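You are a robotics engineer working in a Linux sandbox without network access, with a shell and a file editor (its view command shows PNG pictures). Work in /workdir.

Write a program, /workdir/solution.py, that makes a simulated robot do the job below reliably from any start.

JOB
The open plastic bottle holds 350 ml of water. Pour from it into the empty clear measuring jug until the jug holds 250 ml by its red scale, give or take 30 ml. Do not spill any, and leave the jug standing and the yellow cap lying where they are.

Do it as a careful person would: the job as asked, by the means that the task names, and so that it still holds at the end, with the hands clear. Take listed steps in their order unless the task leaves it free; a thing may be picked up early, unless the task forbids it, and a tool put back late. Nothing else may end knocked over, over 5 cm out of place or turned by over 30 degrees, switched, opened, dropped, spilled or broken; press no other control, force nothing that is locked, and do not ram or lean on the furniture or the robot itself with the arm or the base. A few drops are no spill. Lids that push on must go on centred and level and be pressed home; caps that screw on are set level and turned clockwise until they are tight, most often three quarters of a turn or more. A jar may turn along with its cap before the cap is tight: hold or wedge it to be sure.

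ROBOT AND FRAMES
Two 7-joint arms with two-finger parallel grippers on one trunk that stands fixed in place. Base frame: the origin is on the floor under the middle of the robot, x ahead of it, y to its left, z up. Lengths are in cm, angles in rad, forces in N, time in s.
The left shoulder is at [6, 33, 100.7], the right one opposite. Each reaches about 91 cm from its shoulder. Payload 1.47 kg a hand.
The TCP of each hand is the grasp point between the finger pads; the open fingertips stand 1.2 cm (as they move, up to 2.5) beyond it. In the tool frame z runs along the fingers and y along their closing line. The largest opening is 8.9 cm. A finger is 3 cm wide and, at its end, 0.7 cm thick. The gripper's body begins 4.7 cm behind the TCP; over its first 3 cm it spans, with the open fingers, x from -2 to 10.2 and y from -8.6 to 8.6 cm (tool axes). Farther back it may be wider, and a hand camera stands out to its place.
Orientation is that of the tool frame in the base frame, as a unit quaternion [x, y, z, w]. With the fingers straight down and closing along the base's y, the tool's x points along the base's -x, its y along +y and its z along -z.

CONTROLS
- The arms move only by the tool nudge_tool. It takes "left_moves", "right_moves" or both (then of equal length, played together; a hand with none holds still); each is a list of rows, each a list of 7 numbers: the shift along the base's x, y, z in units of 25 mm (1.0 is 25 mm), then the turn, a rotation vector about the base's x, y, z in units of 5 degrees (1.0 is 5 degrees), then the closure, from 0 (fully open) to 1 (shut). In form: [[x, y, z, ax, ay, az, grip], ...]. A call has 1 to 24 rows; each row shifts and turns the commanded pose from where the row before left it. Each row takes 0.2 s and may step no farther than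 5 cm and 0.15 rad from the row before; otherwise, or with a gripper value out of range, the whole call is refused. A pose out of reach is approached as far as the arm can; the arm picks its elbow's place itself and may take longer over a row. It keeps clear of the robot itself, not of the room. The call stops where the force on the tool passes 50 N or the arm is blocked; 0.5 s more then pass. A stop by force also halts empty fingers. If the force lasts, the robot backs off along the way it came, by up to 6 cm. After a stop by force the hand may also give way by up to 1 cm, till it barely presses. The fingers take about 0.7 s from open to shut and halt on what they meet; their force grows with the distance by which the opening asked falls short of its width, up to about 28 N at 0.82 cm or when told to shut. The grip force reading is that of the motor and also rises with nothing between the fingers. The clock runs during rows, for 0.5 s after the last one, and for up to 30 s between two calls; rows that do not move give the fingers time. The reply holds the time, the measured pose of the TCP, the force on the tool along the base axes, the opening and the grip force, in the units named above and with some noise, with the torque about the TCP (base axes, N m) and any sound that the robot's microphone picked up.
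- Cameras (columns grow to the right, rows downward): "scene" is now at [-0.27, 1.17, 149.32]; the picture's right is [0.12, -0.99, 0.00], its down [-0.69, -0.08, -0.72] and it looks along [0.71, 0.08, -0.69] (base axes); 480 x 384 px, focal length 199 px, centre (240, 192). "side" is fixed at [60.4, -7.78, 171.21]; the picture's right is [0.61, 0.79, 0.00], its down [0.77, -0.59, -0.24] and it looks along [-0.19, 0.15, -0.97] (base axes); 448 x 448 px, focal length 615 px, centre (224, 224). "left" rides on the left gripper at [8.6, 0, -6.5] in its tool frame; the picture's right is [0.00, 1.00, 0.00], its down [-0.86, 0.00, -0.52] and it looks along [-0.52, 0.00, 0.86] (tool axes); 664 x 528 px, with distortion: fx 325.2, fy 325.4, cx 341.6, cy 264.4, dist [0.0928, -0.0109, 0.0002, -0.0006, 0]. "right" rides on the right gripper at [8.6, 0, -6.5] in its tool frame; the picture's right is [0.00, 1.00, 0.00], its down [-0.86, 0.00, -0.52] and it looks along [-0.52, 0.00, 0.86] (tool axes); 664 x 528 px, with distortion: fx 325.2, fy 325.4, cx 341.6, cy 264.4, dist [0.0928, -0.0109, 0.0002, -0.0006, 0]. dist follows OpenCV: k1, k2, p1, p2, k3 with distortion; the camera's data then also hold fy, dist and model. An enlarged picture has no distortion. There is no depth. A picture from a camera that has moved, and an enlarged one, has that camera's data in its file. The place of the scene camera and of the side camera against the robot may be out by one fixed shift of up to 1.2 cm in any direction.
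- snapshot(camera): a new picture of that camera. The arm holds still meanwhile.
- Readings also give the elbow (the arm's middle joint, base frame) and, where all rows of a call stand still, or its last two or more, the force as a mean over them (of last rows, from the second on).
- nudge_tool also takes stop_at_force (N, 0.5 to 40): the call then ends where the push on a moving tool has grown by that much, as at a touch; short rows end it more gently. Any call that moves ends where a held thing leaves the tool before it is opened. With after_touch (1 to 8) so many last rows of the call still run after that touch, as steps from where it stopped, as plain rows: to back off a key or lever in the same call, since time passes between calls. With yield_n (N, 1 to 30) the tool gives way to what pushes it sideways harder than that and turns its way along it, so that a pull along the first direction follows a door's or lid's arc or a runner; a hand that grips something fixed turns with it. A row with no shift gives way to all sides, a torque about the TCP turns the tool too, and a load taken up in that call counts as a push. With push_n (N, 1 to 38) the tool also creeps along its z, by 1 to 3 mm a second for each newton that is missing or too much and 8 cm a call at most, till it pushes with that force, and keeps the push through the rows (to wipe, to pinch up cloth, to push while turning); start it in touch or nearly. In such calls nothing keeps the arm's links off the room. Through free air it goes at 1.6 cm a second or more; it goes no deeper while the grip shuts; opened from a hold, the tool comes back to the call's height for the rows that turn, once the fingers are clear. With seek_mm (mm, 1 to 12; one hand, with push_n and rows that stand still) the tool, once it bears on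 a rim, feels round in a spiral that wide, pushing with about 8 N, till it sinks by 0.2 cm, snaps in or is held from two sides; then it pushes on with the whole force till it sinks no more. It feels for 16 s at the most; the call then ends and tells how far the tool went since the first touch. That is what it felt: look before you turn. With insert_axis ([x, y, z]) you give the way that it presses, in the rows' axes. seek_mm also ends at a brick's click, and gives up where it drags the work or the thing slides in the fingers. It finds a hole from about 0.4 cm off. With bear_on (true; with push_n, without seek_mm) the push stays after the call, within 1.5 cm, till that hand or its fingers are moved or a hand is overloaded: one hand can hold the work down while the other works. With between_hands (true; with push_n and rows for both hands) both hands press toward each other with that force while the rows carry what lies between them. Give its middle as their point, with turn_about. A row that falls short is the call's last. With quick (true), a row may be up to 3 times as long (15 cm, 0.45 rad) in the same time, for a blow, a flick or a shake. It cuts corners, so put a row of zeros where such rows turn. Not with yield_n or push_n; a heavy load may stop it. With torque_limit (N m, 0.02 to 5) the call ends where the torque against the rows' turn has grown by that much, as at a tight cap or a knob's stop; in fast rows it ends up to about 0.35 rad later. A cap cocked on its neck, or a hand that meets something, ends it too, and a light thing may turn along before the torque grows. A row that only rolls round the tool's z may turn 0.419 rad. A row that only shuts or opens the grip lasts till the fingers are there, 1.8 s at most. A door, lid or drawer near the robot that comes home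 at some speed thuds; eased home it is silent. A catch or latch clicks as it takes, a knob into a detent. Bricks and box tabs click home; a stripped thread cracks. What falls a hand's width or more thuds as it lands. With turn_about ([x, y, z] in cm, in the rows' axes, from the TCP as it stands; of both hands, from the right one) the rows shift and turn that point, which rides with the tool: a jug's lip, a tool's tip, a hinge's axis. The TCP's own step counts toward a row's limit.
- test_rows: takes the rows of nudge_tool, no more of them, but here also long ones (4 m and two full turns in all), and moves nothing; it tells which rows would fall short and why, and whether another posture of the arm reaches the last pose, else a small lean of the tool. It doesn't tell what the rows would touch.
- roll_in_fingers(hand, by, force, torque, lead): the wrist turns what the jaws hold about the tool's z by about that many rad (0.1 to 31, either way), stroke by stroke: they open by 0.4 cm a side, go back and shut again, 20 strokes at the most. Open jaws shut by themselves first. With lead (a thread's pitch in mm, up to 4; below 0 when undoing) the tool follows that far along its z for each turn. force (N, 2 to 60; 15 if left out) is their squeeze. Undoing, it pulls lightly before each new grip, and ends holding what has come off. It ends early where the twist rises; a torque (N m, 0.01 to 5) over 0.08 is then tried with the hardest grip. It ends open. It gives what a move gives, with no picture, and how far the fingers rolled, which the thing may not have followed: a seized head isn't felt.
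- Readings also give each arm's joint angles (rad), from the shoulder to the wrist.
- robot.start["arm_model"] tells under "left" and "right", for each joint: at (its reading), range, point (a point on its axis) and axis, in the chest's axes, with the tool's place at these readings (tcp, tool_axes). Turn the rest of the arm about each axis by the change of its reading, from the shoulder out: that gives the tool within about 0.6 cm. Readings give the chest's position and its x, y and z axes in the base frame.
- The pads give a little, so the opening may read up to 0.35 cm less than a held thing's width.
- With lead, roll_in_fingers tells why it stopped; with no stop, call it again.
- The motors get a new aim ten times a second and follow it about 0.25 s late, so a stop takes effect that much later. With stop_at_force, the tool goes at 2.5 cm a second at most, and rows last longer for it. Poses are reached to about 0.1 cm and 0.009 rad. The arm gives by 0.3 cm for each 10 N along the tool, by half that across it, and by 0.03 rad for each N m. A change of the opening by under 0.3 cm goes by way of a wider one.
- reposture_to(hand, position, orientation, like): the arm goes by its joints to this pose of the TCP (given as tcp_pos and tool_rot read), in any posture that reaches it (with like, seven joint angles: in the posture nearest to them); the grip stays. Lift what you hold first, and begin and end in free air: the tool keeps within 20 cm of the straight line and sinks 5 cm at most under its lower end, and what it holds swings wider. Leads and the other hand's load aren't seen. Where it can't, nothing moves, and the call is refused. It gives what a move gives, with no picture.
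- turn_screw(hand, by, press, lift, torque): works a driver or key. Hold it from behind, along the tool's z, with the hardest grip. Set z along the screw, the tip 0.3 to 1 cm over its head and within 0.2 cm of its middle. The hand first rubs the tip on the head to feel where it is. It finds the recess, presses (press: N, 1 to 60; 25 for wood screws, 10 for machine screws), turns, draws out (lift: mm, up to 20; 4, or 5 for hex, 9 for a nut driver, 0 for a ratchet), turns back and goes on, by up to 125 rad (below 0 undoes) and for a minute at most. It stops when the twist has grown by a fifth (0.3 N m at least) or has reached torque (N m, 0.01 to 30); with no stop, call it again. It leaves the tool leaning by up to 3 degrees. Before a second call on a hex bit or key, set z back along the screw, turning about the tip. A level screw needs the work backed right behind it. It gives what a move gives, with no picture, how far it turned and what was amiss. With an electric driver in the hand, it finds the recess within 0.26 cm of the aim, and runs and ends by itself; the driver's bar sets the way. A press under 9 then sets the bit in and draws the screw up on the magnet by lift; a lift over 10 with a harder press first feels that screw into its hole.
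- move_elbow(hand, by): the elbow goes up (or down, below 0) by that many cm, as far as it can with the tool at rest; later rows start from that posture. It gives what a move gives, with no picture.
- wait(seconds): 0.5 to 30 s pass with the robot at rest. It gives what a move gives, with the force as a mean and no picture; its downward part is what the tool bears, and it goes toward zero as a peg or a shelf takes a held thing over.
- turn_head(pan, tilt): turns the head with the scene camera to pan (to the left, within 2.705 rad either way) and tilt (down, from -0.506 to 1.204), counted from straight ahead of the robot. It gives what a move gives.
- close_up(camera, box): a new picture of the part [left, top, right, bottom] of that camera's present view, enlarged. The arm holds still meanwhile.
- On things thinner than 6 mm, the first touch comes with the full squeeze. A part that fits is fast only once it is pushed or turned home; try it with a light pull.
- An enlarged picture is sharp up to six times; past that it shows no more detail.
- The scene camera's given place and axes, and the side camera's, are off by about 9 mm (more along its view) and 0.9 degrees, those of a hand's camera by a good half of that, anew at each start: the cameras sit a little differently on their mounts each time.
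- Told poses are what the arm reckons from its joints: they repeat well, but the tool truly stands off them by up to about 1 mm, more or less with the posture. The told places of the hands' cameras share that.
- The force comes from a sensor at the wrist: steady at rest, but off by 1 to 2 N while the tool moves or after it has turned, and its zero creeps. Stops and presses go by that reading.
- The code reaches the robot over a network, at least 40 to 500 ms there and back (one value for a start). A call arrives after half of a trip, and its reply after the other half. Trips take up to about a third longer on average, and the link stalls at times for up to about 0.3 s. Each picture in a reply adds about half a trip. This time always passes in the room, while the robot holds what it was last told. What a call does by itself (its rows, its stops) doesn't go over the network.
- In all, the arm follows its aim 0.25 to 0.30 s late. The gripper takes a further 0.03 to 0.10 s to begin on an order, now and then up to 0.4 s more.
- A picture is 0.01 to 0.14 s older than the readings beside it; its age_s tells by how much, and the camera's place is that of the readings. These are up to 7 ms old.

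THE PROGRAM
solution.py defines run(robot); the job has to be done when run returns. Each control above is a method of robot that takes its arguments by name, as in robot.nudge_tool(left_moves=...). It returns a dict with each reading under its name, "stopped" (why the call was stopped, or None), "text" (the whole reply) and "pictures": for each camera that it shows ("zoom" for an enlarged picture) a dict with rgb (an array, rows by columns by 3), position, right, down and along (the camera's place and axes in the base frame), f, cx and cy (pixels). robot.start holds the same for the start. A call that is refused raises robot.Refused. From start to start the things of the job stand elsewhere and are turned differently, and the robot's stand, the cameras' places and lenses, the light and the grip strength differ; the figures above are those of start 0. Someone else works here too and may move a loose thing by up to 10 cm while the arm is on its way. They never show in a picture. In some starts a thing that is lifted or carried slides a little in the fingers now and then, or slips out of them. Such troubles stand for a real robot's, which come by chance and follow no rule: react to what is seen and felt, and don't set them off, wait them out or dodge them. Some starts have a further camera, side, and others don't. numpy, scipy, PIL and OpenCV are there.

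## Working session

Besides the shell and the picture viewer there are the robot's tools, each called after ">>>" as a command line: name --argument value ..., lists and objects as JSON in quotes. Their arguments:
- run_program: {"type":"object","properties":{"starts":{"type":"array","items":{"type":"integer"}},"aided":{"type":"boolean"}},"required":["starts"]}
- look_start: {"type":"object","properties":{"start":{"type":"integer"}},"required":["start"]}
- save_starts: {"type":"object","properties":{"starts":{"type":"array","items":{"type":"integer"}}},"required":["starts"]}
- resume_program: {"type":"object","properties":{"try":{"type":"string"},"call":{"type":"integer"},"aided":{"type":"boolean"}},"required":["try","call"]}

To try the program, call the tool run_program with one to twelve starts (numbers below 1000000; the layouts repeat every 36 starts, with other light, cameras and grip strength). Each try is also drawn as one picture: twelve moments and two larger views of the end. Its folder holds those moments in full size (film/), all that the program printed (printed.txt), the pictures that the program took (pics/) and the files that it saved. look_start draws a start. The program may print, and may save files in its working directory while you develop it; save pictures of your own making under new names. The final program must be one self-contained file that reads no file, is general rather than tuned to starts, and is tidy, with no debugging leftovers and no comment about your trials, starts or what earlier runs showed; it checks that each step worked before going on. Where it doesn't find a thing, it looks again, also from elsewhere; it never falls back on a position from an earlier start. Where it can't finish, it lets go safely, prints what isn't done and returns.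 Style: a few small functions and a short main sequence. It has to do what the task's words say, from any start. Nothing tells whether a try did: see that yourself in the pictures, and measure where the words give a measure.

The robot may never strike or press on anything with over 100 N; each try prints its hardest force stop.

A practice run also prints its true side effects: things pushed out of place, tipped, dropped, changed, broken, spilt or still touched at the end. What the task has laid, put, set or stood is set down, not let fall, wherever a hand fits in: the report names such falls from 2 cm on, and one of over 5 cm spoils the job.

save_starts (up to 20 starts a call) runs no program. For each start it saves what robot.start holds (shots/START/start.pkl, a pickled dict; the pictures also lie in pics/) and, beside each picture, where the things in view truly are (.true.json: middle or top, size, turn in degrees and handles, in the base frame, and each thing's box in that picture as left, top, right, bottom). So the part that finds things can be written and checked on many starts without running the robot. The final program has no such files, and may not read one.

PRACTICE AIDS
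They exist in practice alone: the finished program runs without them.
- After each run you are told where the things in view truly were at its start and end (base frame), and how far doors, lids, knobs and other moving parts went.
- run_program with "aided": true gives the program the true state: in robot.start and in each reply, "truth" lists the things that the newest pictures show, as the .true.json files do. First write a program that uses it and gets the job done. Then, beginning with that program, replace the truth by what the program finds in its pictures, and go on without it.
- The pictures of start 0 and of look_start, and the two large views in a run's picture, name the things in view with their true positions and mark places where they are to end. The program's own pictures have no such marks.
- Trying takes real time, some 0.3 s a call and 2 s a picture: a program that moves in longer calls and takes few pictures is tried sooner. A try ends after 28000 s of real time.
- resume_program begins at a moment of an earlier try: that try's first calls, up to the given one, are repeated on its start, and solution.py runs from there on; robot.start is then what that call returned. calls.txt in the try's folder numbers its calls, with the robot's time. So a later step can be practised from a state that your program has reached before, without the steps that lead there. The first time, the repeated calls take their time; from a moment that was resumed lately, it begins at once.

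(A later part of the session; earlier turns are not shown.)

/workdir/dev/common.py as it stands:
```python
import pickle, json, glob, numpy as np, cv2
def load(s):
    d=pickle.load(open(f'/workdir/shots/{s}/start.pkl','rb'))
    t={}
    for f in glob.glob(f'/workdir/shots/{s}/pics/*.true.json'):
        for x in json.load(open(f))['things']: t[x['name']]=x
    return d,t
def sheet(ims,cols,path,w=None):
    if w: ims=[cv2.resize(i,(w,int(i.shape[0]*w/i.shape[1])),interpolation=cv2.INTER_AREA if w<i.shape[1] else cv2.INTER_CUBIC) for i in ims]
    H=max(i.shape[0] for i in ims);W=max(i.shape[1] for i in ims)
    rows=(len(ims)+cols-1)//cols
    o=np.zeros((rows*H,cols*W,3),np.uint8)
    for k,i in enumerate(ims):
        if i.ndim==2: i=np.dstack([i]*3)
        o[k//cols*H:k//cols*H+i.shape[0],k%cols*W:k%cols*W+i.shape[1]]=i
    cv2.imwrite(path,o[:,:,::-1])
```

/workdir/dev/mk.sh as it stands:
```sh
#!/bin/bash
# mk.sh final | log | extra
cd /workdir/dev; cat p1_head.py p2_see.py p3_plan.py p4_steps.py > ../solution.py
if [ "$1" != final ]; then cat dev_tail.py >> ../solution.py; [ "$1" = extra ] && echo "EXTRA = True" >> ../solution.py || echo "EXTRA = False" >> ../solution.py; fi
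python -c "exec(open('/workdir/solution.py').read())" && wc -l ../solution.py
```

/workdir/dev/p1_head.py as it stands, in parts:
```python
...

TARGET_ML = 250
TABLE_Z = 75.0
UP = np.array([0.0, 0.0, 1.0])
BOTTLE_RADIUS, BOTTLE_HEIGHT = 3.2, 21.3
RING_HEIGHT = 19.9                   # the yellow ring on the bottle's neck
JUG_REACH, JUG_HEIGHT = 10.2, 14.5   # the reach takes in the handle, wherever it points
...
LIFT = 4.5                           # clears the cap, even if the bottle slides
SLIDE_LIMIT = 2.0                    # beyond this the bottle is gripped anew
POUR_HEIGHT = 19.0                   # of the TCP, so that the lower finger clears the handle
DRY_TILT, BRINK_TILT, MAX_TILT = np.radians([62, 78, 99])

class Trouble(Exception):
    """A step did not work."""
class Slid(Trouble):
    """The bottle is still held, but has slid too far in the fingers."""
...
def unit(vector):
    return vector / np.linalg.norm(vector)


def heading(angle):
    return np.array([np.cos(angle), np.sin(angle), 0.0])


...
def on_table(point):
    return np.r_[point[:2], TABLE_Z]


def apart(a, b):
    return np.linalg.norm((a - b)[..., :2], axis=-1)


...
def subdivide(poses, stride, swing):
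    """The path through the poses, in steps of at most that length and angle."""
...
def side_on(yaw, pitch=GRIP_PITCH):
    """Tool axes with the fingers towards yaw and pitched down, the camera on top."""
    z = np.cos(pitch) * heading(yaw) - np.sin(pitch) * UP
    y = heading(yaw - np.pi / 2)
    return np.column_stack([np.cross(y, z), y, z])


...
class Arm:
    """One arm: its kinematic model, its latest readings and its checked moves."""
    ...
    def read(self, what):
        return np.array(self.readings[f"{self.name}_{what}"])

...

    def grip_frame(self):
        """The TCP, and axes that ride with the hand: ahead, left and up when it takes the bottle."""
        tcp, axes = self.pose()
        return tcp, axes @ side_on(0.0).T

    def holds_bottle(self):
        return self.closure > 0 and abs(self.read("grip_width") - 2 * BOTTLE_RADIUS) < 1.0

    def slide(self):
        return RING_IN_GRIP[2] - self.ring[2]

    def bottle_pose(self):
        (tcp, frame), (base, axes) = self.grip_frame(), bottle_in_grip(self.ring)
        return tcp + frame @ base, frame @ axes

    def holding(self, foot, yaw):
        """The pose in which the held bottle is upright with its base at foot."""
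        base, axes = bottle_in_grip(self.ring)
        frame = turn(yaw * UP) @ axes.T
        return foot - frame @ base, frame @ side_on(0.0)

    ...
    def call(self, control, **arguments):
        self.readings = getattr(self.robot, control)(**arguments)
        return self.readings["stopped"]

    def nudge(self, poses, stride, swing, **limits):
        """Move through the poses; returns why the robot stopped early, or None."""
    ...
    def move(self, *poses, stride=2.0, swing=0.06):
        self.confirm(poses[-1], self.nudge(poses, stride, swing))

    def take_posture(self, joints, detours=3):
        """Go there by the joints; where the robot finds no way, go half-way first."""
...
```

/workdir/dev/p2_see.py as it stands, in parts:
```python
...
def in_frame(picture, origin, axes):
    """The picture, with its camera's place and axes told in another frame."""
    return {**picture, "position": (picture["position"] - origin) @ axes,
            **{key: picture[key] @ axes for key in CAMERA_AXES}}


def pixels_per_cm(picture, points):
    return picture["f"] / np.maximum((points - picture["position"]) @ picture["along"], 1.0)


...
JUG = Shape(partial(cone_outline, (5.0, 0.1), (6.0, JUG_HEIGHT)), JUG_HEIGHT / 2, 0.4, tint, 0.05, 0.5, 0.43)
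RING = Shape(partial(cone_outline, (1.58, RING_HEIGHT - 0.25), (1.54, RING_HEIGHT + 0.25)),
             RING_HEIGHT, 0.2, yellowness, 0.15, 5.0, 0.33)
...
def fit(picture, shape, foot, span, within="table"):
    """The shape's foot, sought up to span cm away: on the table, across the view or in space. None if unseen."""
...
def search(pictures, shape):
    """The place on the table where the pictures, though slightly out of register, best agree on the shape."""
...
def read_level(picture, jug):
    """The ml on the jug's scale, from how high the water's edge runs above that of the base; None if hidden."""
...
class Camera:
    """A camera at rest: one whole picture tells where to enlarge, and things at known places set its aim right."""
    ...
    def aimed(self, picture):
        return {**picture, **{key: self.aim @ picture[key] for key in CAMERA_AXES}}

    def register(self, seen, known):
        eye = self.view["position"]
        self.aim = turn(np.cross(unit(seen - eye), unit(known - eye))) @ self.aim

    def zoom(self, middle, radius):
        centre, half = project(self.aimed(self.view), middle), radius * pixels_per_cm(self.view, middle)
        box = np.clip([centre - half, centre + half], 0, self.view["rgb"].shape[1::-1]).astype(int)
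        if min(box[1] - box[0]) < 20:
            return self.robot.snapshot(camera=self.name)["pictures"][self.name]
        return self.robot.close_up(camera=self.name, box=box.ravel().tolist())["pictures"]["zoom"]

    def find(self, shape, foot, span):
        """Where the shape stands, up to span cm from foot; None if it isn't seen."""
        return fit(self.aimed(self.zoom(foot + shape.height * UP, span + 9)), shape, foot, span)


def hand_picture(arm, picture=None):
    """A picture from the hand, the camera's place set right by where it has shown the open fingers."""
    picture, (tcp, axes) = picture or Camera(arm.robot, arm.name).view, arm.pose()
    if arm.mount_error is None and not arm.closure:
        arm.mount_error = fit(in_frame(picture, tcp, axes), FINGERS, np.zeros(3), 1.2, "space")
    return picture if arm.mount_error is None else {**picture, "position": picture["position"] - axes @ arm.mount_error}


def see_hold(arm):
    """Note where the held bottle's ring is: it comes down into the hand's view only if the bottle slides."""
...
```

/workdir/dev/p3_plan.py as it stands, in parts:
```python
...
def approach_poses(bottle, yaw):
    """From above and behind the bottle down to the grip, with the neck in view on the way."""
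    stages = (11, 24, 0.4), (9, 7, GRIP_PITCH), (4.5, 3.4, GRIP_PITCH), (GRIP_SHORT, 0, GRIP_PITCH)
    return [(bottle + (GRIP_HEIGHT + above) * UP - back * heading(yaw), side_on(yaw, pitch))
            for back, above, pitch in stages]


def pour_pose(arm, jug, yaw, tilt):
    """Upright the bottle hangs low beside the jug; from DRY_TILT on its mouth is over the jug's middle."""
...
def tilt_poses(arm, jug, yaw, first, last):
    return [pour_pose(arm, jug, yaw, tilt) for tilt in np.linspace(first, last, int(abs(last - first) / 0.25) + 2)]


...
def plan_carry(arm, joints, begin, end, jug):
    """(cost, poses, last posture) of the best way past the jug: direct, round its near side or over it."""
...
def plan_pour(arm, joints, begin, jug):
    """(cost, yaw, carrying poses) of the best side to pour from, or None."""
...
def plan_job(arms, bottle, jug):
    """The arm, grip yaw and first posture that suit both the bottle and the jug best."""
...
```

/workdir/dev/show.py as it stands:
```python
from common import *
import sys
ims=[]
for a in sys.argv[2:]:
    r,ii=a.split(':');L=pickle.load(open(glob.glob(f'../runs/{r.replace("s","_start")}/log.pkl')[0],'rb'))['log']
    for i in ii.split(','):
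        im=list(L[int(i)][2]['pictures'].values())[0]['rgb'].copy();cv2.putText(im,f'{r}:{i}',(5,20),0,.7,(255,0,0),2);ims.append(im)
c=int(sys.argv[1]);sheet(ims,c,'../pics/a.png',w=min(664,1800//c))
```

```bash
cd /workdir/dev; cat > p4_steps.py <<'E'


# ---------------------------------------------------------------- the steps

class Table:
    """Where the bottle and the jug stand, the ml in the jug, and the cameras that watch them."""

    def __init__(self):
        self.bottle = self.jug = self.home = None
        self.ml, self.cameras = 0.0, []

    def survey(self, robot, arms):
        """Find both things with the head's and the hands' cameras, from other viewpoints if need be."""
        for pan, swing in ((-0.05, 0.0), (0.2, 1.0), (-0.3, -1.0)):
            for arm in arms:
                arm.take_posture(arm.REST + swing * np.array([0.1, 0.3, 0, -0.3, 0, 0.15, 0]))
            robot.turn_head(pan=pan, tilt=0.8)
            self.cameras = head, left, right = [Camera(robot, name) for name in ("scene", "left", "right")]
            pictures = [head.zoom(68 * heading(pan) + 80 * UP, 45), left.view, right.view]
            self.bottle, self.jug = (self.locate(shape, search(pictures, shape)) for shape in (RING, JUG))
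            if self.bottle is not None and self.jug is not None:
                return
        raise Trouble("the standing bottle and jug were not both found")

    def locate(self, shape, guess):
        """The place that two or more cameras confirm, the nearer ones counting for more; else None."""
        sightings = [(camera, camera.find(shape, guess, 5)) for camera in self.cameras]
        sightings = [(camera, foot) for camera, foot in sightings if foot is not None]
        if len(sightings) < 2:
            return None
        weights = [pixels_per_cm(camera.view, foot) for camera, foot in sightings]
        place = np.average([foot for _, foot in sightings], axis=0, weights=weights)
        for camera, foot in sightings:
            camera.register(foot + shape.height * UP, place + shape.height * UP)
        return place

    def jug_moved(self):
        """Look for the jug again, and tell whether it is seen elsewhere."""
        for camera in self.cameras:
            foot = camera.find(JUG, self.jug, 12)
            if foot is not None:
                moved, self.jug = apart(foot, self.jug) > 2.0, foot
                return moved
        return False


def reach_out(robot, arms, table):
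    """Choose the arm and bring its hand above the bottle; returns the arm and the yaw to grip with."""
    table.survey(robot, arms)
    _, arm, yaw, posture = plan_job(arms, table.bottle, table.jug)
    table.cameras = [camera for camera in table.cameras if camera.name != arm.name]
    arm.take_posture(posture)
    return arm, yaw


def take_bottle(arm, table, yaw):
    """Close in on the bottle, looking before each move, then grip and lift it."""
    for stage, span, within, leeway in ((1, 6, "table", 3.0), (2, 1.4, "space", 1.5), (3, 1.4, "view", 0.9)):
        if stage < 3 and table.jug_moved():
            raise Trouble("the jug has been moved")
        foot = fit(hand_picture(arm), RING, table.bottle, span, within)
        if foot is None or apart(foot, table.bottle) > leeway:
            raise Trouble("the bottle is not where it was")
        table.bottle = on_table(foot)
        arm.move(approach_poses(table.bottle, yaw)[stage])
    arm.grip(1.0)
    if not arm.holds_bottle():
        raise Trouble("the fingers missed the bottle")
    if table.home is None:
        table.home = table.bottle
    arm.move(arm.holding(table.bottle + LIFT * UP, yaw), stride=1.0)
    check_hold(arm)


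def check_hold(arm, slide_limit=SLIDE_LIMIT):
    if not arm.holds_bottle():
        raise Trouble("the bottle has slipped out of the fingers")
    see_hold(arm)
    if arm.slide() > slide_limit:
        raise Slid(f"the bottle has slid {arm.slide():.1f} cm in the fingers")


def carry(arm, poses, slide_limit=SLIDE_LIMIT):
    """Go through the poses in short legs, so that a bottle that slides down to the table isn't dragged over."""
    for pose in subdivide([arm.pose(), *poses], 6.0, 0.4)[1:]:
        arm.move(pose, swing=0.08)
        check_hold(arm, slide_limit)


def carry_to_jug(arm, table):
    """Bring the bottle beside the jug; returns the yaw to pour with."""
    plan = None
    for _ in range(4):
        if not table.jug_moved() and plan:
            return plan[1]
        plan = plan_pour(arm, arm.read("joint angles"), arm.pose(), table.jug)
        if not plan:
            raise Trouble("the jug is out of this hand's reach")
        carry(arm, plan[2])
    raise Trouble("the jug does not stay in its place")


def watch(arm, table, least=0.0):
    """Place the jug by the held bottle's ring, seen in the same picture, and read the ml in it."""
    base, axes = arm.bottle_pose()
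    ring = base + RING_HEIGHT * axes[:, 2]
    for camera in table.cameras:
        picture = camera.zoom(table.jug + 12 * UP, 15)
        offset = fit(in_frame(camera.aimed(picture), base, axes), RING, np.zeros(3), 4, "view")
        if offset is not None:
            camera.register(ring + axes @ offset, ring)
        foot = fit(camera.aimed(picture), JUG._replace(enough=0.33), table.jug, 11)
        ml = None if foot is None else read_level(camera.aimed(picture), foot)
        if ml is not None and ml >= max(least, table.ml - 30 if table.ml > 100 else 0):
            table.jug, table.ml = foot, ml
            return
    raise Trouble("the jug and its water are not seen under the bottle's mouth")


def fill(arm, table, jug, yaw):
    """From DRY_TILT, tip the bottle in ever smaller steps till the water is at the mark or the jug shifts."""
    tilt, brink = DRY_TILT, BRINK_TILT + np.radians(table.ml / 25)
    try:
        while table.ml < TARGET_ML - 9 and tilt < MAX_TILT and apart(jug, table.jug) < 2.5:
            tilt = max(tilt + np.radians(np.clip((TARGET_ML - table.ml) / 75, 0.3, 2.0)), min(tilt + 0.15, brink))
            arm.move(pour_pose(arm, jug, yaw, tilt), swing=0.03)
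            arm.call("wait", seconds=1.3)
            check_hold(arm)
            watch(arm, table, least=50 * (tilt > WET_TILT))
    finally:
        arm.move(pour_pose(arm, jug, yaw, DRY_TILT))


def pour(arm, table, yaw):
    """Roll the bottle over the jug, fill till the calm water is at the mark, and right the bottle."""
    jug = table.jug
    try:
        carry(arm, tilt_poses(arm, jug, yaw, 0.0, DRY_TILT)[1:])
        for _ in range(4):
            arm.call("wait", seconds=1.0)
            watch(arm, table)
            if table.ml > ENOUGH_ML:
                return
            if apart(jug, table.jug) > 4.0:
                raise Trouble("the jug has been moved")
            if apart(jug, table.jug) > 1.5:
                jug = table.jug
                carry(arm, [pour_pose(arm, jug, yaw, DRY_TILT)])
            fill(arm, table, jug, yaw)
        raise Trouble("the water does not reach the mark")
    finally:
        arm.move(*tilt_poses(arm, jug, yaw, arm.tilt(), 0.0)[1:])


def carry_home(arm, table, yaw):
    """Carry the bottle back over its own place, or as near to there as the jug now lets it."""
    for _ in range(4):
        check_hold(arm, np.inf)
        table.jug_moved()
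        away, base = table.home - table.jug, arm.bottle_pose()[0]
        place = table.jug + unit(away) * max(np.linalg.norm(away), JUG_REACH + BOTTLE_RADIUS + 1)
        if apart(base, place) < 2.5 and abs(arm.yaw() - yaw) < 0.3:
            return
        begin = arm.holding(on_table(base) + LIFT * UP, arm.yaw())
        plan = plan_carry(arm, arm.read("joint angles"), begin, arm.holding(place + LIFT * UP, yaw), table.jug)
        if not plan:
            raise Trouble("there is no way back for the bottle")
        with suppress(Slid):
            carry(arm, [begin, *plan[1]], arm.slide() + SLIDE_LIMIT)


def set_down(arm, table):
    """Right the bottle about its base, and lower it till the table takes it."""
    base, yaw = arm.bottle_pose()[0], arm.yaw()
    table.bottle = on_table(base)
    arm.nudge([arm.holding(base, yaw)], 1.0, 0.06)
    if not arm.nudge([arm.holding(table.bottle - 2.0 * UP, yaw)], 0.3, 0.06, stop_at_force=4):
        raise Trouble("the bottle did not meet the table")


def let_go(arm, table):
    """Set down what is held, open the hand and take it back up."""
    if arm.holds_bottle():
        set_down(arm, table)
    arm.grip(0.0)
    way_out = [pose for pose in approach_poses(table.bottle, arm.yaw())[::-1] if pose[0][2] > arm.pose()[0][2] + 1]
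    if way_out:
        arm.move(*way_out)


def attempt(table, arm, yaw):
    """One go with one grip. Whatever comes of it, the bottle is stood back."""
    try:
        take_bottle(arm, table, yaw)
        pour(arm, table, carry_to_jug(arm, table))
    finally:
        with suppress(Trouble):
            carry_home(arm, table, yaw)
        let_go(arm, table)


def report(robot, arms, table):
    """Look at the table once more with the hands drawn back, and tell what is done and what isn't."""
    done = "Done" if abs(table.ml - TARGET_ML) <= TOLERANCE_ML else "Not done"
    print(f"{done}: the jug was last seen to hold {table.ml:.0f} ml of the {TARGET_ML} ml asked for.")
    try:
        if any(arm.holds_bottle() for arm in arms):
            raise Trouble("the bottle is still in the hand")
        table.survey(robot, arms)
        if table.home is not None and apart(table.bottle, table.home) > 5:
            raise Trouble("the bottle stands away from its place")
    except (Trouble, robot.Refused) as trouble:
        print(f"Not done: {trouble}.")


def run(robot):
    arms, table, grip = [Arm(robot, "right"), Arm(robot, "left")], Table(), None
    for arm in arms:
        hand_picture(arm, robot.start["pictures"][arm.name])
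    for _ in range(ATTEMPTS):
        try:
            grip = grip or reach_out(robot, arms, table)
            attempt(table, *grip)
        except (Trouble, robot.Refused) as trouble:
            print(f"Trouble: {trouble}.")
            grip = grip if isinstance(trouble, Slid) else None
        if table.ml > ENOUGH_ML or any(arm.holds_bottle() for arm in arms):
            break
    report(robot, arms, table)
E
python - <<'E'
s=open('p1_head.py').read()
s=s.replace("TARGET_ML = 250\n","TARGET_ML, TOLERANCE_ML = 250, 30\nENOUGH_ML = TARGET_ML - TOLERANCE_ML / 2   # from here on the jug is not topped up\nATTEMPTS = 12\n")
s=s.replace("DRY_TILT, BRINK_TILT, MAX_TILT = np.radians([62, 78, 99])","""DRY_TILT, BRINK_TILT = np.radians([62, 78])   # the full bottle is far from running, and about to
WET_TILT, MAX_TILT = np.radians([90, 99])     # water must show in the jug, and the bottle is nearly empty""")
s=s.replace('''    def grip_frame(self):''','''    def tilt(self):
        return np.arccos(np.clip(self.grip_frame()[1][2, 2], -1, 1))

    def grip_frame(self):''')
open('p1_head.py','w').write(s)
E
cat > dev_tail.py <<'E'


# ================= development logging
import pickle, time, traceback
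np.set_printoptions(precision=2, suppress=True, linewidth=200)
_run = run
_lines = []
def _say(*a, loud=False):
    _lines.append(' '.join(map(str, a)))
    if loud: print(*a)
class _Spy:
    def __init__(s, robot):
        s._r = robot; s.start = robot.start; s.Refused = robot.Refused; s.log = [('start', {}, robot.start)]; s.now = robot.start; s.T = {}
    def __getattr__(s, name):
        def f(**k):
            try: o = getattr(s._r, name)(**k)
            except s.Refused as e: _say('   REFUSED', len(s.log), name, e, loud=True); raise
            s.log.append((name, k, o)); n = len(s.log) - 1
            if 'left_tcp_pos' in o or 'right_tcp_pos' in o: s.now = {**s.now, **o}
            if o.get('stopped'): _say('   STOP', n, name, o['stopped'][:150], loud='as much as' not in o['stopped'])
            if 'out of reach' in o['text']: _say('   SHORT', n, [l for l in o['text'].split('\n') if 'out of reach' in l][0][:200], loud=True)
            for t in o.get('truth') or []:
                c = np.array(t['centre']) if 'centre' in t else None
                held = [h for h in ('left', 'right') if s.now[h + '_grip_width'] < 8]
                if t['name'] == 'water bottle' and held:
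                    h = held[0]; R = Rotation.from_quat(s.now[h + '_tool_rot']).as_matrix() @ side_on(0.).T
                    d = (c - s.now[h + '_tcp_pos']) @ R - [0, 0, 1.13]; s.T.pop('water bottle', 0)
                    if np.abs(d - s.T.get('inhand', 99)).max() > .5: _say('   INHAND', n, d.round(1), t['tilt'], loud=True); s.T['inhand'] = d
                elif c is not None:
                    if t['name'] in s.T and apart(c, s.T[t['name']]) > .3: _say('   MOVED', n, t['name'], c - s.T[t['name']], loud=True)
                    s.T[t['name']] = c
                    if t['name'] == 'measuring jug': s.T['J'] = np.r_[c[:2], 75] - 1.45 * heading(np.radians(t['yaw']))
            return o
        return f
def run(robot):
    spy = _Spy(robot); G = globals()
    def wrap(owner, name, show):
        g = owner[name]
        def f(*a, **k):
            r = g(*a, **k); m = show(r, *a, **k)
            if m: _say('%3d %5.1f' % (len(spy.log) - 1, spy.now['time']), name, *m, loud=name == 'plan_job')
            return r
        owner[name] = f
    fits = []; mls = []; q4 = []
    def sfit(r, pic, shape, foot, span, within='table'):
        n = 'JUG' if shape.grain > .3 else 'RING' if shape is RING else 'FING'
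        d = fit.foot - spy.T['J'] if n == 'JUG' and 'J' in spy.T else fit.foot
        if any(f.name == 'watch' for f in traceback.extract_stack()) and r is not None: fits.append('%s %s %.2f' % (n[0], d, fit.score)); return
        return n, within, span, d, '%.2f' % fit.score, 'MISS' * (r is None)
    def slevel(r, pic, jug):
        spy.levels.append((len(spy.log) - 1, {k: v for k, v in pic.items() if k != 'rgb'}, jug)); r = -1 if r is None else r
        fits.append('ml %.0f %s' % (r, np.array(read_level.info))); mls.append(round(r))
    def swatch(r, arm, table, *a, **k):
        spy.table = table; q4.append(arm.read('joint angles')[3])
        m = ['tilt %.1f' % np.degrees(arm.tilt()), 'g %.0f' % (-102 * spy.now.get(arm.name + '_mean force', [0] * 3)[2])] + fits[:]; fits.clear(); return m
    spy.levels = []
    wrap(G, 'fit', sfit); wrap(G, 'read_level', slevel); wrap(G, 'watch', swatch)
    wrap(G, 'see_hold', lambda r, arm: (arm.ring, arm.read('grip_width'), arm.read('wrist_force'), arm.pose()[0], arm.read('joint angles')))
    wrap(G, 'plan_job', lambda r, arms, b, j: (r[1].name, 'cost %.2f yaw %.2f' % (r[0], r[2]), b[:2], j[:2]))
    try:
        _run(spy)
        if 'table' in spy.__dict__ and spy.table.jug is not None:
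            print('levels', *mls[-7:], 'q4 %.2f' % min(q4), end=' FINAL ')
            for c in spy.table.cameras:
                pic = c.aimed(c.zoom(spy.table.jug + 7 * UP, 11)); fit(pic, JUG, spy.table.jug, 4); print(round(read_level(pic, fit.foot) or -1), end=' ')
    finally:
        pickle.dump({'log': spy.log, 'levels': spy.levels}, open('log.pkl', 'wb')); open('log.txt', 'w').write('\n'.join(_lines) + '\n')
E
./mk.sh log; df -h /workdir | tail -1; du -sh ../runs
```

```text
829 ../solution.py
/dev/vda        252G  3.6G   78G   5% /
1.7G	../runs
```

```bash
cd /workdir/dev; python - <<'E'
s=open('p4_steps.py').read()
s=s.replace("def watch(arm, table, least=0.0):","def watch(arm, table, least):")
s=s.replace("ml >= max(least, table.ml - 30 if table.ml > 100 else 0):","ml >= least:")
s=s.replace("watch(arm, table, least=50 * (tilt > WET_TILT))","watch(arm, table, least=table.ml - 30 if table.ml > 100 else 50 * (tilt > WET_TILT))")
s=s.replace("            watch(arm, table)\n","            watch(arm, table, least=50 * (table.ml > 100))\n")
open('p4_steps.py','w').write(s)
E
./mk.sh log
```

```text
829 ../solution.py
```

>>> run_program --starts '[6,10,11,14,15,16,17,18,19,20,21,22]' --aided true

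```text
start 6: the program ran to its end; ended at 130 s after 129 calls; force stops 0; side effects: none; picture: runs/011_start6/film.png
truly, at the start (base frame, cm): water bottle middle [73.7, -19.5, 85.6], turned -113.0 degrees; measuring jug middle [87.0, -8.2, 82.2], turned -41.0 degrees
truly, at the end (base frame, cm): water bottle middle [73.9, -19.4, 85.6], turned -115.0 degrees; measuring jug middle [87.0, -8.2, 82.2], turned -41.0 degrees
 13   5.3 plan_job right cost 0.06 yaw 0.19 [ 74.47 -19.97] [86.78 -7.53]
   INHAND 23 [ 0.4 -0.1 -0. ] 0
Done: the jug was last seen to hold 248 ml of the 250 ml asked for.
levels 141 175 189 213 236 248 248 q4 1.06 FINAL 248 248 248

start 10: the program ran to its end; ended at 170 s after 166 calls; force stops 0; side effects: none; picture: runs/011_start10/film.png
truly, at the start (base frame, cm): water bottle middle [64.5, 6.8, 85.6], turned 102.0 degrees; measuring jug middle [80.0, -18.7, 82.2], turned 37.0 degrees
truly, at the end (base frame, cm): water bottle middle [64.8, 6.8, 85.6], turned 108.0 degrees; measuring jug middle [80.0, -18.7, 82.2], turned 37.0 degrees
 13  10.0 plan_job right cost 0.70 yaw 0.60 [64.7   6.74] [ 79.54 -19.77]
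   INHAND 24 [ 0.5 -0.3  0. ] 1
   INHAND 67 [ 0.4 -0.1 -0.5] 78
Done: the jug was last seen to hold 248 ml of the 250 ml asked for.
levels 159 196 220 227 241 245 248 q4 1.81 FINAL 250 250 252

start 11: the program ran to its end; ended at 117 s after 125 calls; force stops 0; side effects: none; picture: runs/011_start11/film.png
truly, at the start (base frame, cm): water bottle middle [89.0, -8.7, 85.6], turned 165.0 degrees; measuring jug middle [84.4, 11.9, 82.2], turned -82.0 degrees
truly, at the end (base frame, cm): water bottle middle [89.3, -8.9, 85.6], turned 164.0 degrees; measuring jug middle [84.4, 11.9, 82.2], turned -82.0 degrees
 13   4.8 plan_job right cost 2.89 yaw 0.28 [88.89 -8.86] [84.29 13.1 ]
   INHAND 23 [ 0.1 -0.   0.1] 0
Done: the jug was last seen to hold 245 ml of the 250 ml asked for.
levels 171 192 236 229 241 243 245 q4 0.67 FINAL 245 250 257

start 14: the program ran to its end; ended at 265 s after 175 calls; force stops 0; side effects: none; picture: runs/011_start14/film.png
truly, at the start (base frame, cm): water bottle middle [63.3, 4.9, 85.6], turned 143.0 degrees; measuring jug middle [89.6, 13.3, 82.2], turned -90.0 degrees
truly, at the end (base frame, cm): water bottle middle [62.3, 5.9, 85.6], turned 138.0 degrees; measuring jug middle [89.6, 13.3, 82.2], turned -90.0 degrees
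 13   6.0 plan_job left cost 0.58 yaw -0.47 [63.07  4.36] [89.48 14.01]
   INHAND 23 [ 0.6  0.  -0. ] 0
   INHAND 24 [ 0.7  0.  -2.5] 0
Trouble: the bottle has slid 2.7 cm in the fingers.
   INHAND 41 [ 0.6  0.  -0. ] 0
   INHAND 68 [ 0.3 -0.  -1. ] 37
   INHAND 131 [-0.  -0.  -1.8] 6
Done: the jug was last seen to hold 243 ml of the 250 ml asked for.
levels 173 206 222 236 238 243 243 q4 1.03 FINAL 245 252 245

start 15: the program ran to its end; ended at 129 s after 165 calls; force stops 0; side effects: none; picture: runs/011_start15/film.png
truly, at the start (base frame, cm): water bottle middle [48.4, 6.4, 85.6], turned 50.0 degrees; measuring jug middle [82.5, -9.3, 82.2], turned -7.0 degrees
truly, at the end (base frame, cm): water bottle middle [48.6, 6.6, 85.6], turned 44.0 degrees; measuring jug middle [82.5, -9.3, 82.2], turned -7.0 degrees
 13   4.5 plan_job right cost 0.43 yaw 0.50 [48.33  6.36] [81.55 -9.4 ]
   INHAND 23 [ 0.2 -0.  -0. ] 0
   INHAND 140 [ 0.1  0.1 -0.5] 2
Done: the jug was last seen to hold 252 ml of the 250 ml asked for.
levels 171 206 224 238 241 248 252 q4 1.46 FINAL 257 257 252

start 16: the program ran to its end; ended at 192 s after 156 calls; force stops 0; side effects: none; picture: runs/011_start16/film.png
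truly, at the start (base frame, cm): water bottle middle [50.4, -9.8, 85.6], turned -60.0 degrees; measuring jug middle [83.5, -11.8, 82.2], turned 15.0 degrees
truly, at the end (base frame, cm): water bottle middle [51.0, -9.3, 85.6], turned -58.0 degrees; measuring jug middle [83.5, -11.8, 82.2], turned 15.0 degrees
 13   5.5 plan_job right cost 0.62 yaw -0.02 [51.59 -9.55] [ 83.14 -11.92]
   INHAND 23 [0.4 0.  0. ] 0
Done: the jug was last seen to hold 248 ml of the 250 ml asked for.
levels 213 217 224 236 236 243 248 q4 1.41 FINAL 250 248 248

start 17: the program ran to its end; ended at 155 s after 163 calls; force stops 0; side effects: none; picture: runs/011_start17/film.png
truly, at the start (base frame, cm): water bottle middle [58.3, -0.5, 85.6], turned 140.0 degrees; measuring jug middle [85.4, 6.5, 82.2], turned 81.0 degrees
truly, at the end (base frame, cm): water bottle middle [58.4, -0.7, 85.6], turned 138.0 degrees; measuring jug middle [85.4, 6.5, 82.2], turned 81.0 degrees
 13   5.2 plan_job left cost 0.49 yaw -0.55 [59.3   0.02] [86.78  5.51]
   INHAND 23 [ 0.2  0.  -0.1] 0
Done: the jug was last seen to hold 255 ml of the 250 ml asked for.
levels 206 220 231 238 241 245 255 q4 1.08 FINAL 255 255 257

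start 18: the program ran to its end; ended at 144 s after 163 calls; force stops 0; side effects: none; picture: runs/011_start18/film.png
truly, at the start (base frame, cm): water bottle middle [42.6, -4.7, 85.6], turned 115.0 degrees; measuring jug middle [74.0, 7.1, 82.2], turned 92.0 degrees; lid middle [50.7, -27.1, 75.6], turned -135.0 degrees
truly, at the end (base frame, cm): water bottle middle [42.7, -5.2, 85.6], turned 117.0 degrees; measuring jug middle [74.0, 7.1, 82.2], turned 92.0 degrees
 13   5.0 plan_job left cost 0.60 yaw -0.31 [42.22 -4.98] [73.63  4.83]
   INHAND 23 [0.4 0.1 0.1] 0
Done: the jug was last seen to hold 255 ml of the 250 ml asked for.
levels 178 206 217 238 238 252 255 q4 1.77 FINAL 257 250 255

start 19: the program ran to its end; ended at 211 s after 202 calls; force stops 0; side effects: none; picture: runs/011_start19/film.png
truly, at the start (base frame, cm): water bottle middle [71.3, -4.0, 85.6], turned 167.0 degrees; measuring jug middle [85.2, 5.1, 82.2], turned 109.0 degrees
truly, at the end (base frame, cm): water bottle middle [71.8, -4.0, 85.6], turned 180.0 degrees; measuring jug middle [85.2, 5.1, 82.2], turned 110.0 degrees
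 13   5.2 plan_job left cost 0.49 yaw -0.27 [71.19 -4.21] [85.63  3.58]
   INHAND 24 [ 0.7 -0.1 -0. ] 0
   INHAND 25 [ 0.8 -0.  -4.1] 1
Trouble: the bottle has slid 4.4 cm in the fingers.
   INHAND 42 [ 0.8 -0.1 -0. ] 0
   INHAND 43 [ 0.7 -0.  -3.1] 0
Trouble: the bottle has slid 3.3 cm in the fingers.
   INHAND 60 [ 0.8 -0.  -0. ] 0
   INHAND 91 [ 0.5 -0.  -0.8] 49
   INHAND 177 [ 0.2 -0.  -1.5] 4
Done: the jug was last seen to hold 252 ml of the 250 ml asked for.
levels 189 222 220 236 238 248 252 q4 1.07 FINAL 250 262 -1

start 20: the program ran to its end; ended at 165 s after 143 calls; force stops 0; side effects: none; picture: runs/011_start20/film.png
truly, at the start (base frame, cm): water bottle middle [51.7, -10.7, 85.6], turned -104.0 degrees; measuring jug middle [62.9, -0.9, 82.2], turned 125.0 degrees
truly, at the end (base frame, cm): water bottle middle [51.7, -10.5, 85.6], turned -102.0 degrees; measuring jug middle [62.9, -0.9, 82.2], turned 125.0 degrees
 13   5.3 plan_job right cost 1.52 yaw 0.72 [52.21 -9.79] [64.44 -1.31]
   INHAND 23 [ 0.5  0.1 -0. ] 0
Done: the jug was last seen to hold 248 ml of the 250 ml asked for.
levels 199 224 234 238 238 243 248 q4 2.12 FINAL 248 245 -1

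start 21: the program ran to its end; ended at 124 s after 141 calls; force stops 0; side effects: none; picture: runs/011_start21/film.png
truly, at the start (base frame, cm): water bottle middle [69.9, -34.7, 85.6], turned 103.0 degrees; measuring jug middle [88.2, -3.6, 82.2], turned 58.0 degrees
truly, at the end (base frame, cm): water bottle middle [70.0, -34.7, 85.6], turned 103.0 degrees; measuring jug middle [88.2, -3.6, 82.2], turned 58.0 degrees
 13   5.0 plan_job right cost 0.77 yaw -0.02 [ 70.99 -34.2 ] [88.58 -4.55]
   INHAND 23 [ 0.5 -0.1 -0.1] 0
Done: the jug was last seen to hold 250 ml of the 250 ml asked for.
levels 196 236 224 234 241 245 250 q4 1.03 FINAL 252 250 250

start 22: the program ran to its end; ended at 239 s after 174 calls; force stops 0; side effects: none; picture: runs/011_start22/film.png
truly, at the start (base frame, cm): water bottle middle [50.3, -15.8, 85.6], turned -66.0 degrees; measuring jug middle [80.3, 2.7, 82.2], turned 51.0 degrees
truly, at the end (base frame, cm): water bottle middle [50.6, -15.6, 85.6], turned -64.0 degrees; measuring jug middle [80.3, 2.7, 82.2], turned 51.0 degrees
 13   5.5 plan_job left cost 0.30 yaw -0.84 [ 50.05 -16.22] [79.14  1.2 ]
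   INHAND 24 [ 0.4 -0.  -0. ] 0
   INHAND 36 [ 0.3 -0.  -0.7] 2
   INHAND 42 [ 0.2  0.  -1.3] 4
   INHAND 127 [ 0.  -0.  -1.8] 5
   INHAND 139 [-0.1  0.  -2.3] 1
Done: the jug was last seen to hold 252 ml of the 250 ml asked for.
levels 224 236 238 231 241 245 252 q4 1.45 FINAL 252 257 262
```

View /workdir/runs/011_start19/film.png

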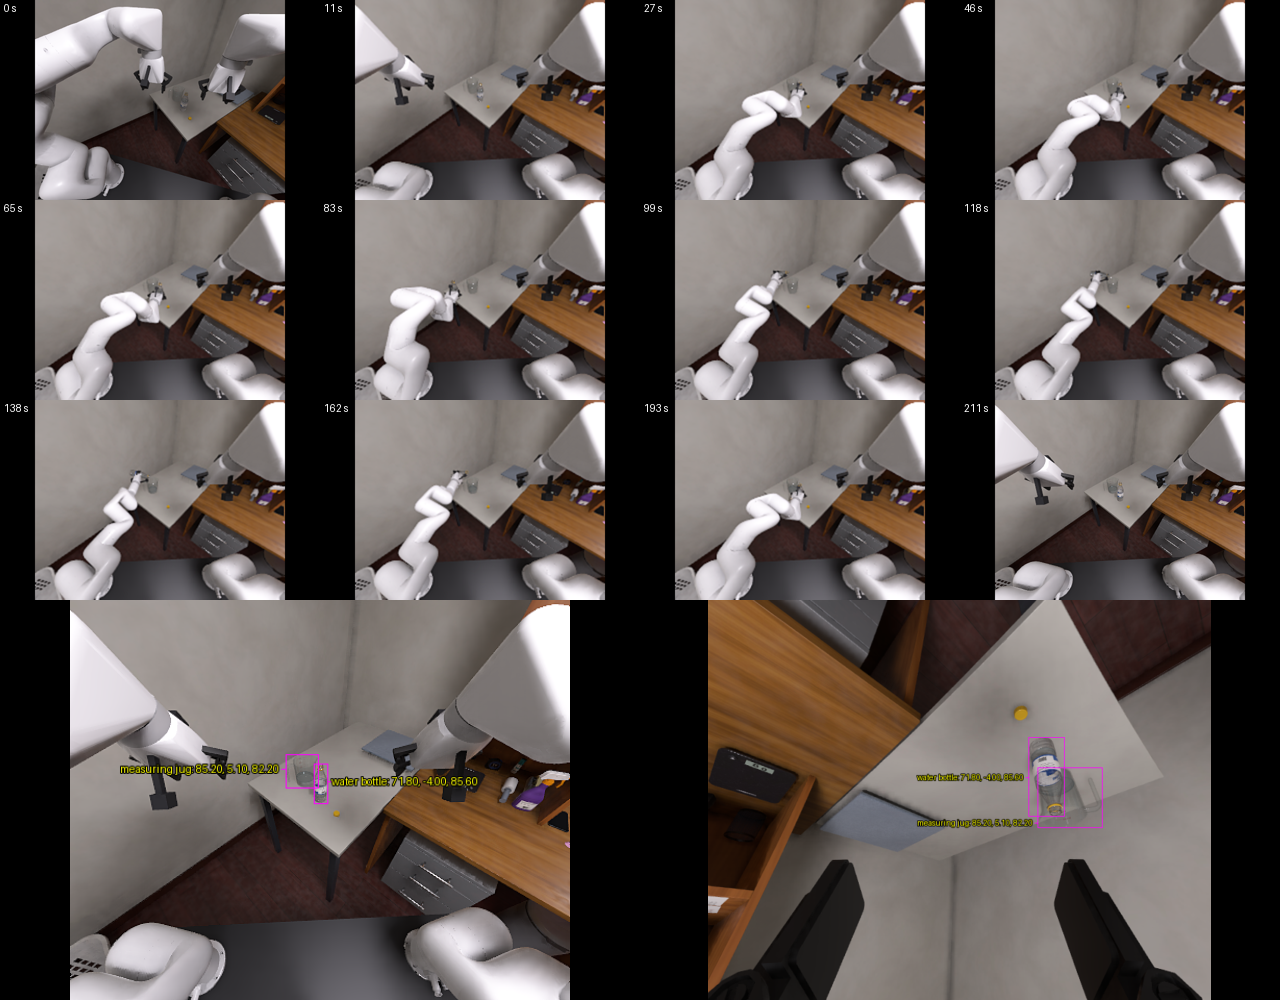

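```bash
cd /workdir/dev; python show.py 3 011s6:-3 011s10:-3 011s14:-3 011s15:-3 011s16:-3 011s21:-3
```

```text
(no output)
```

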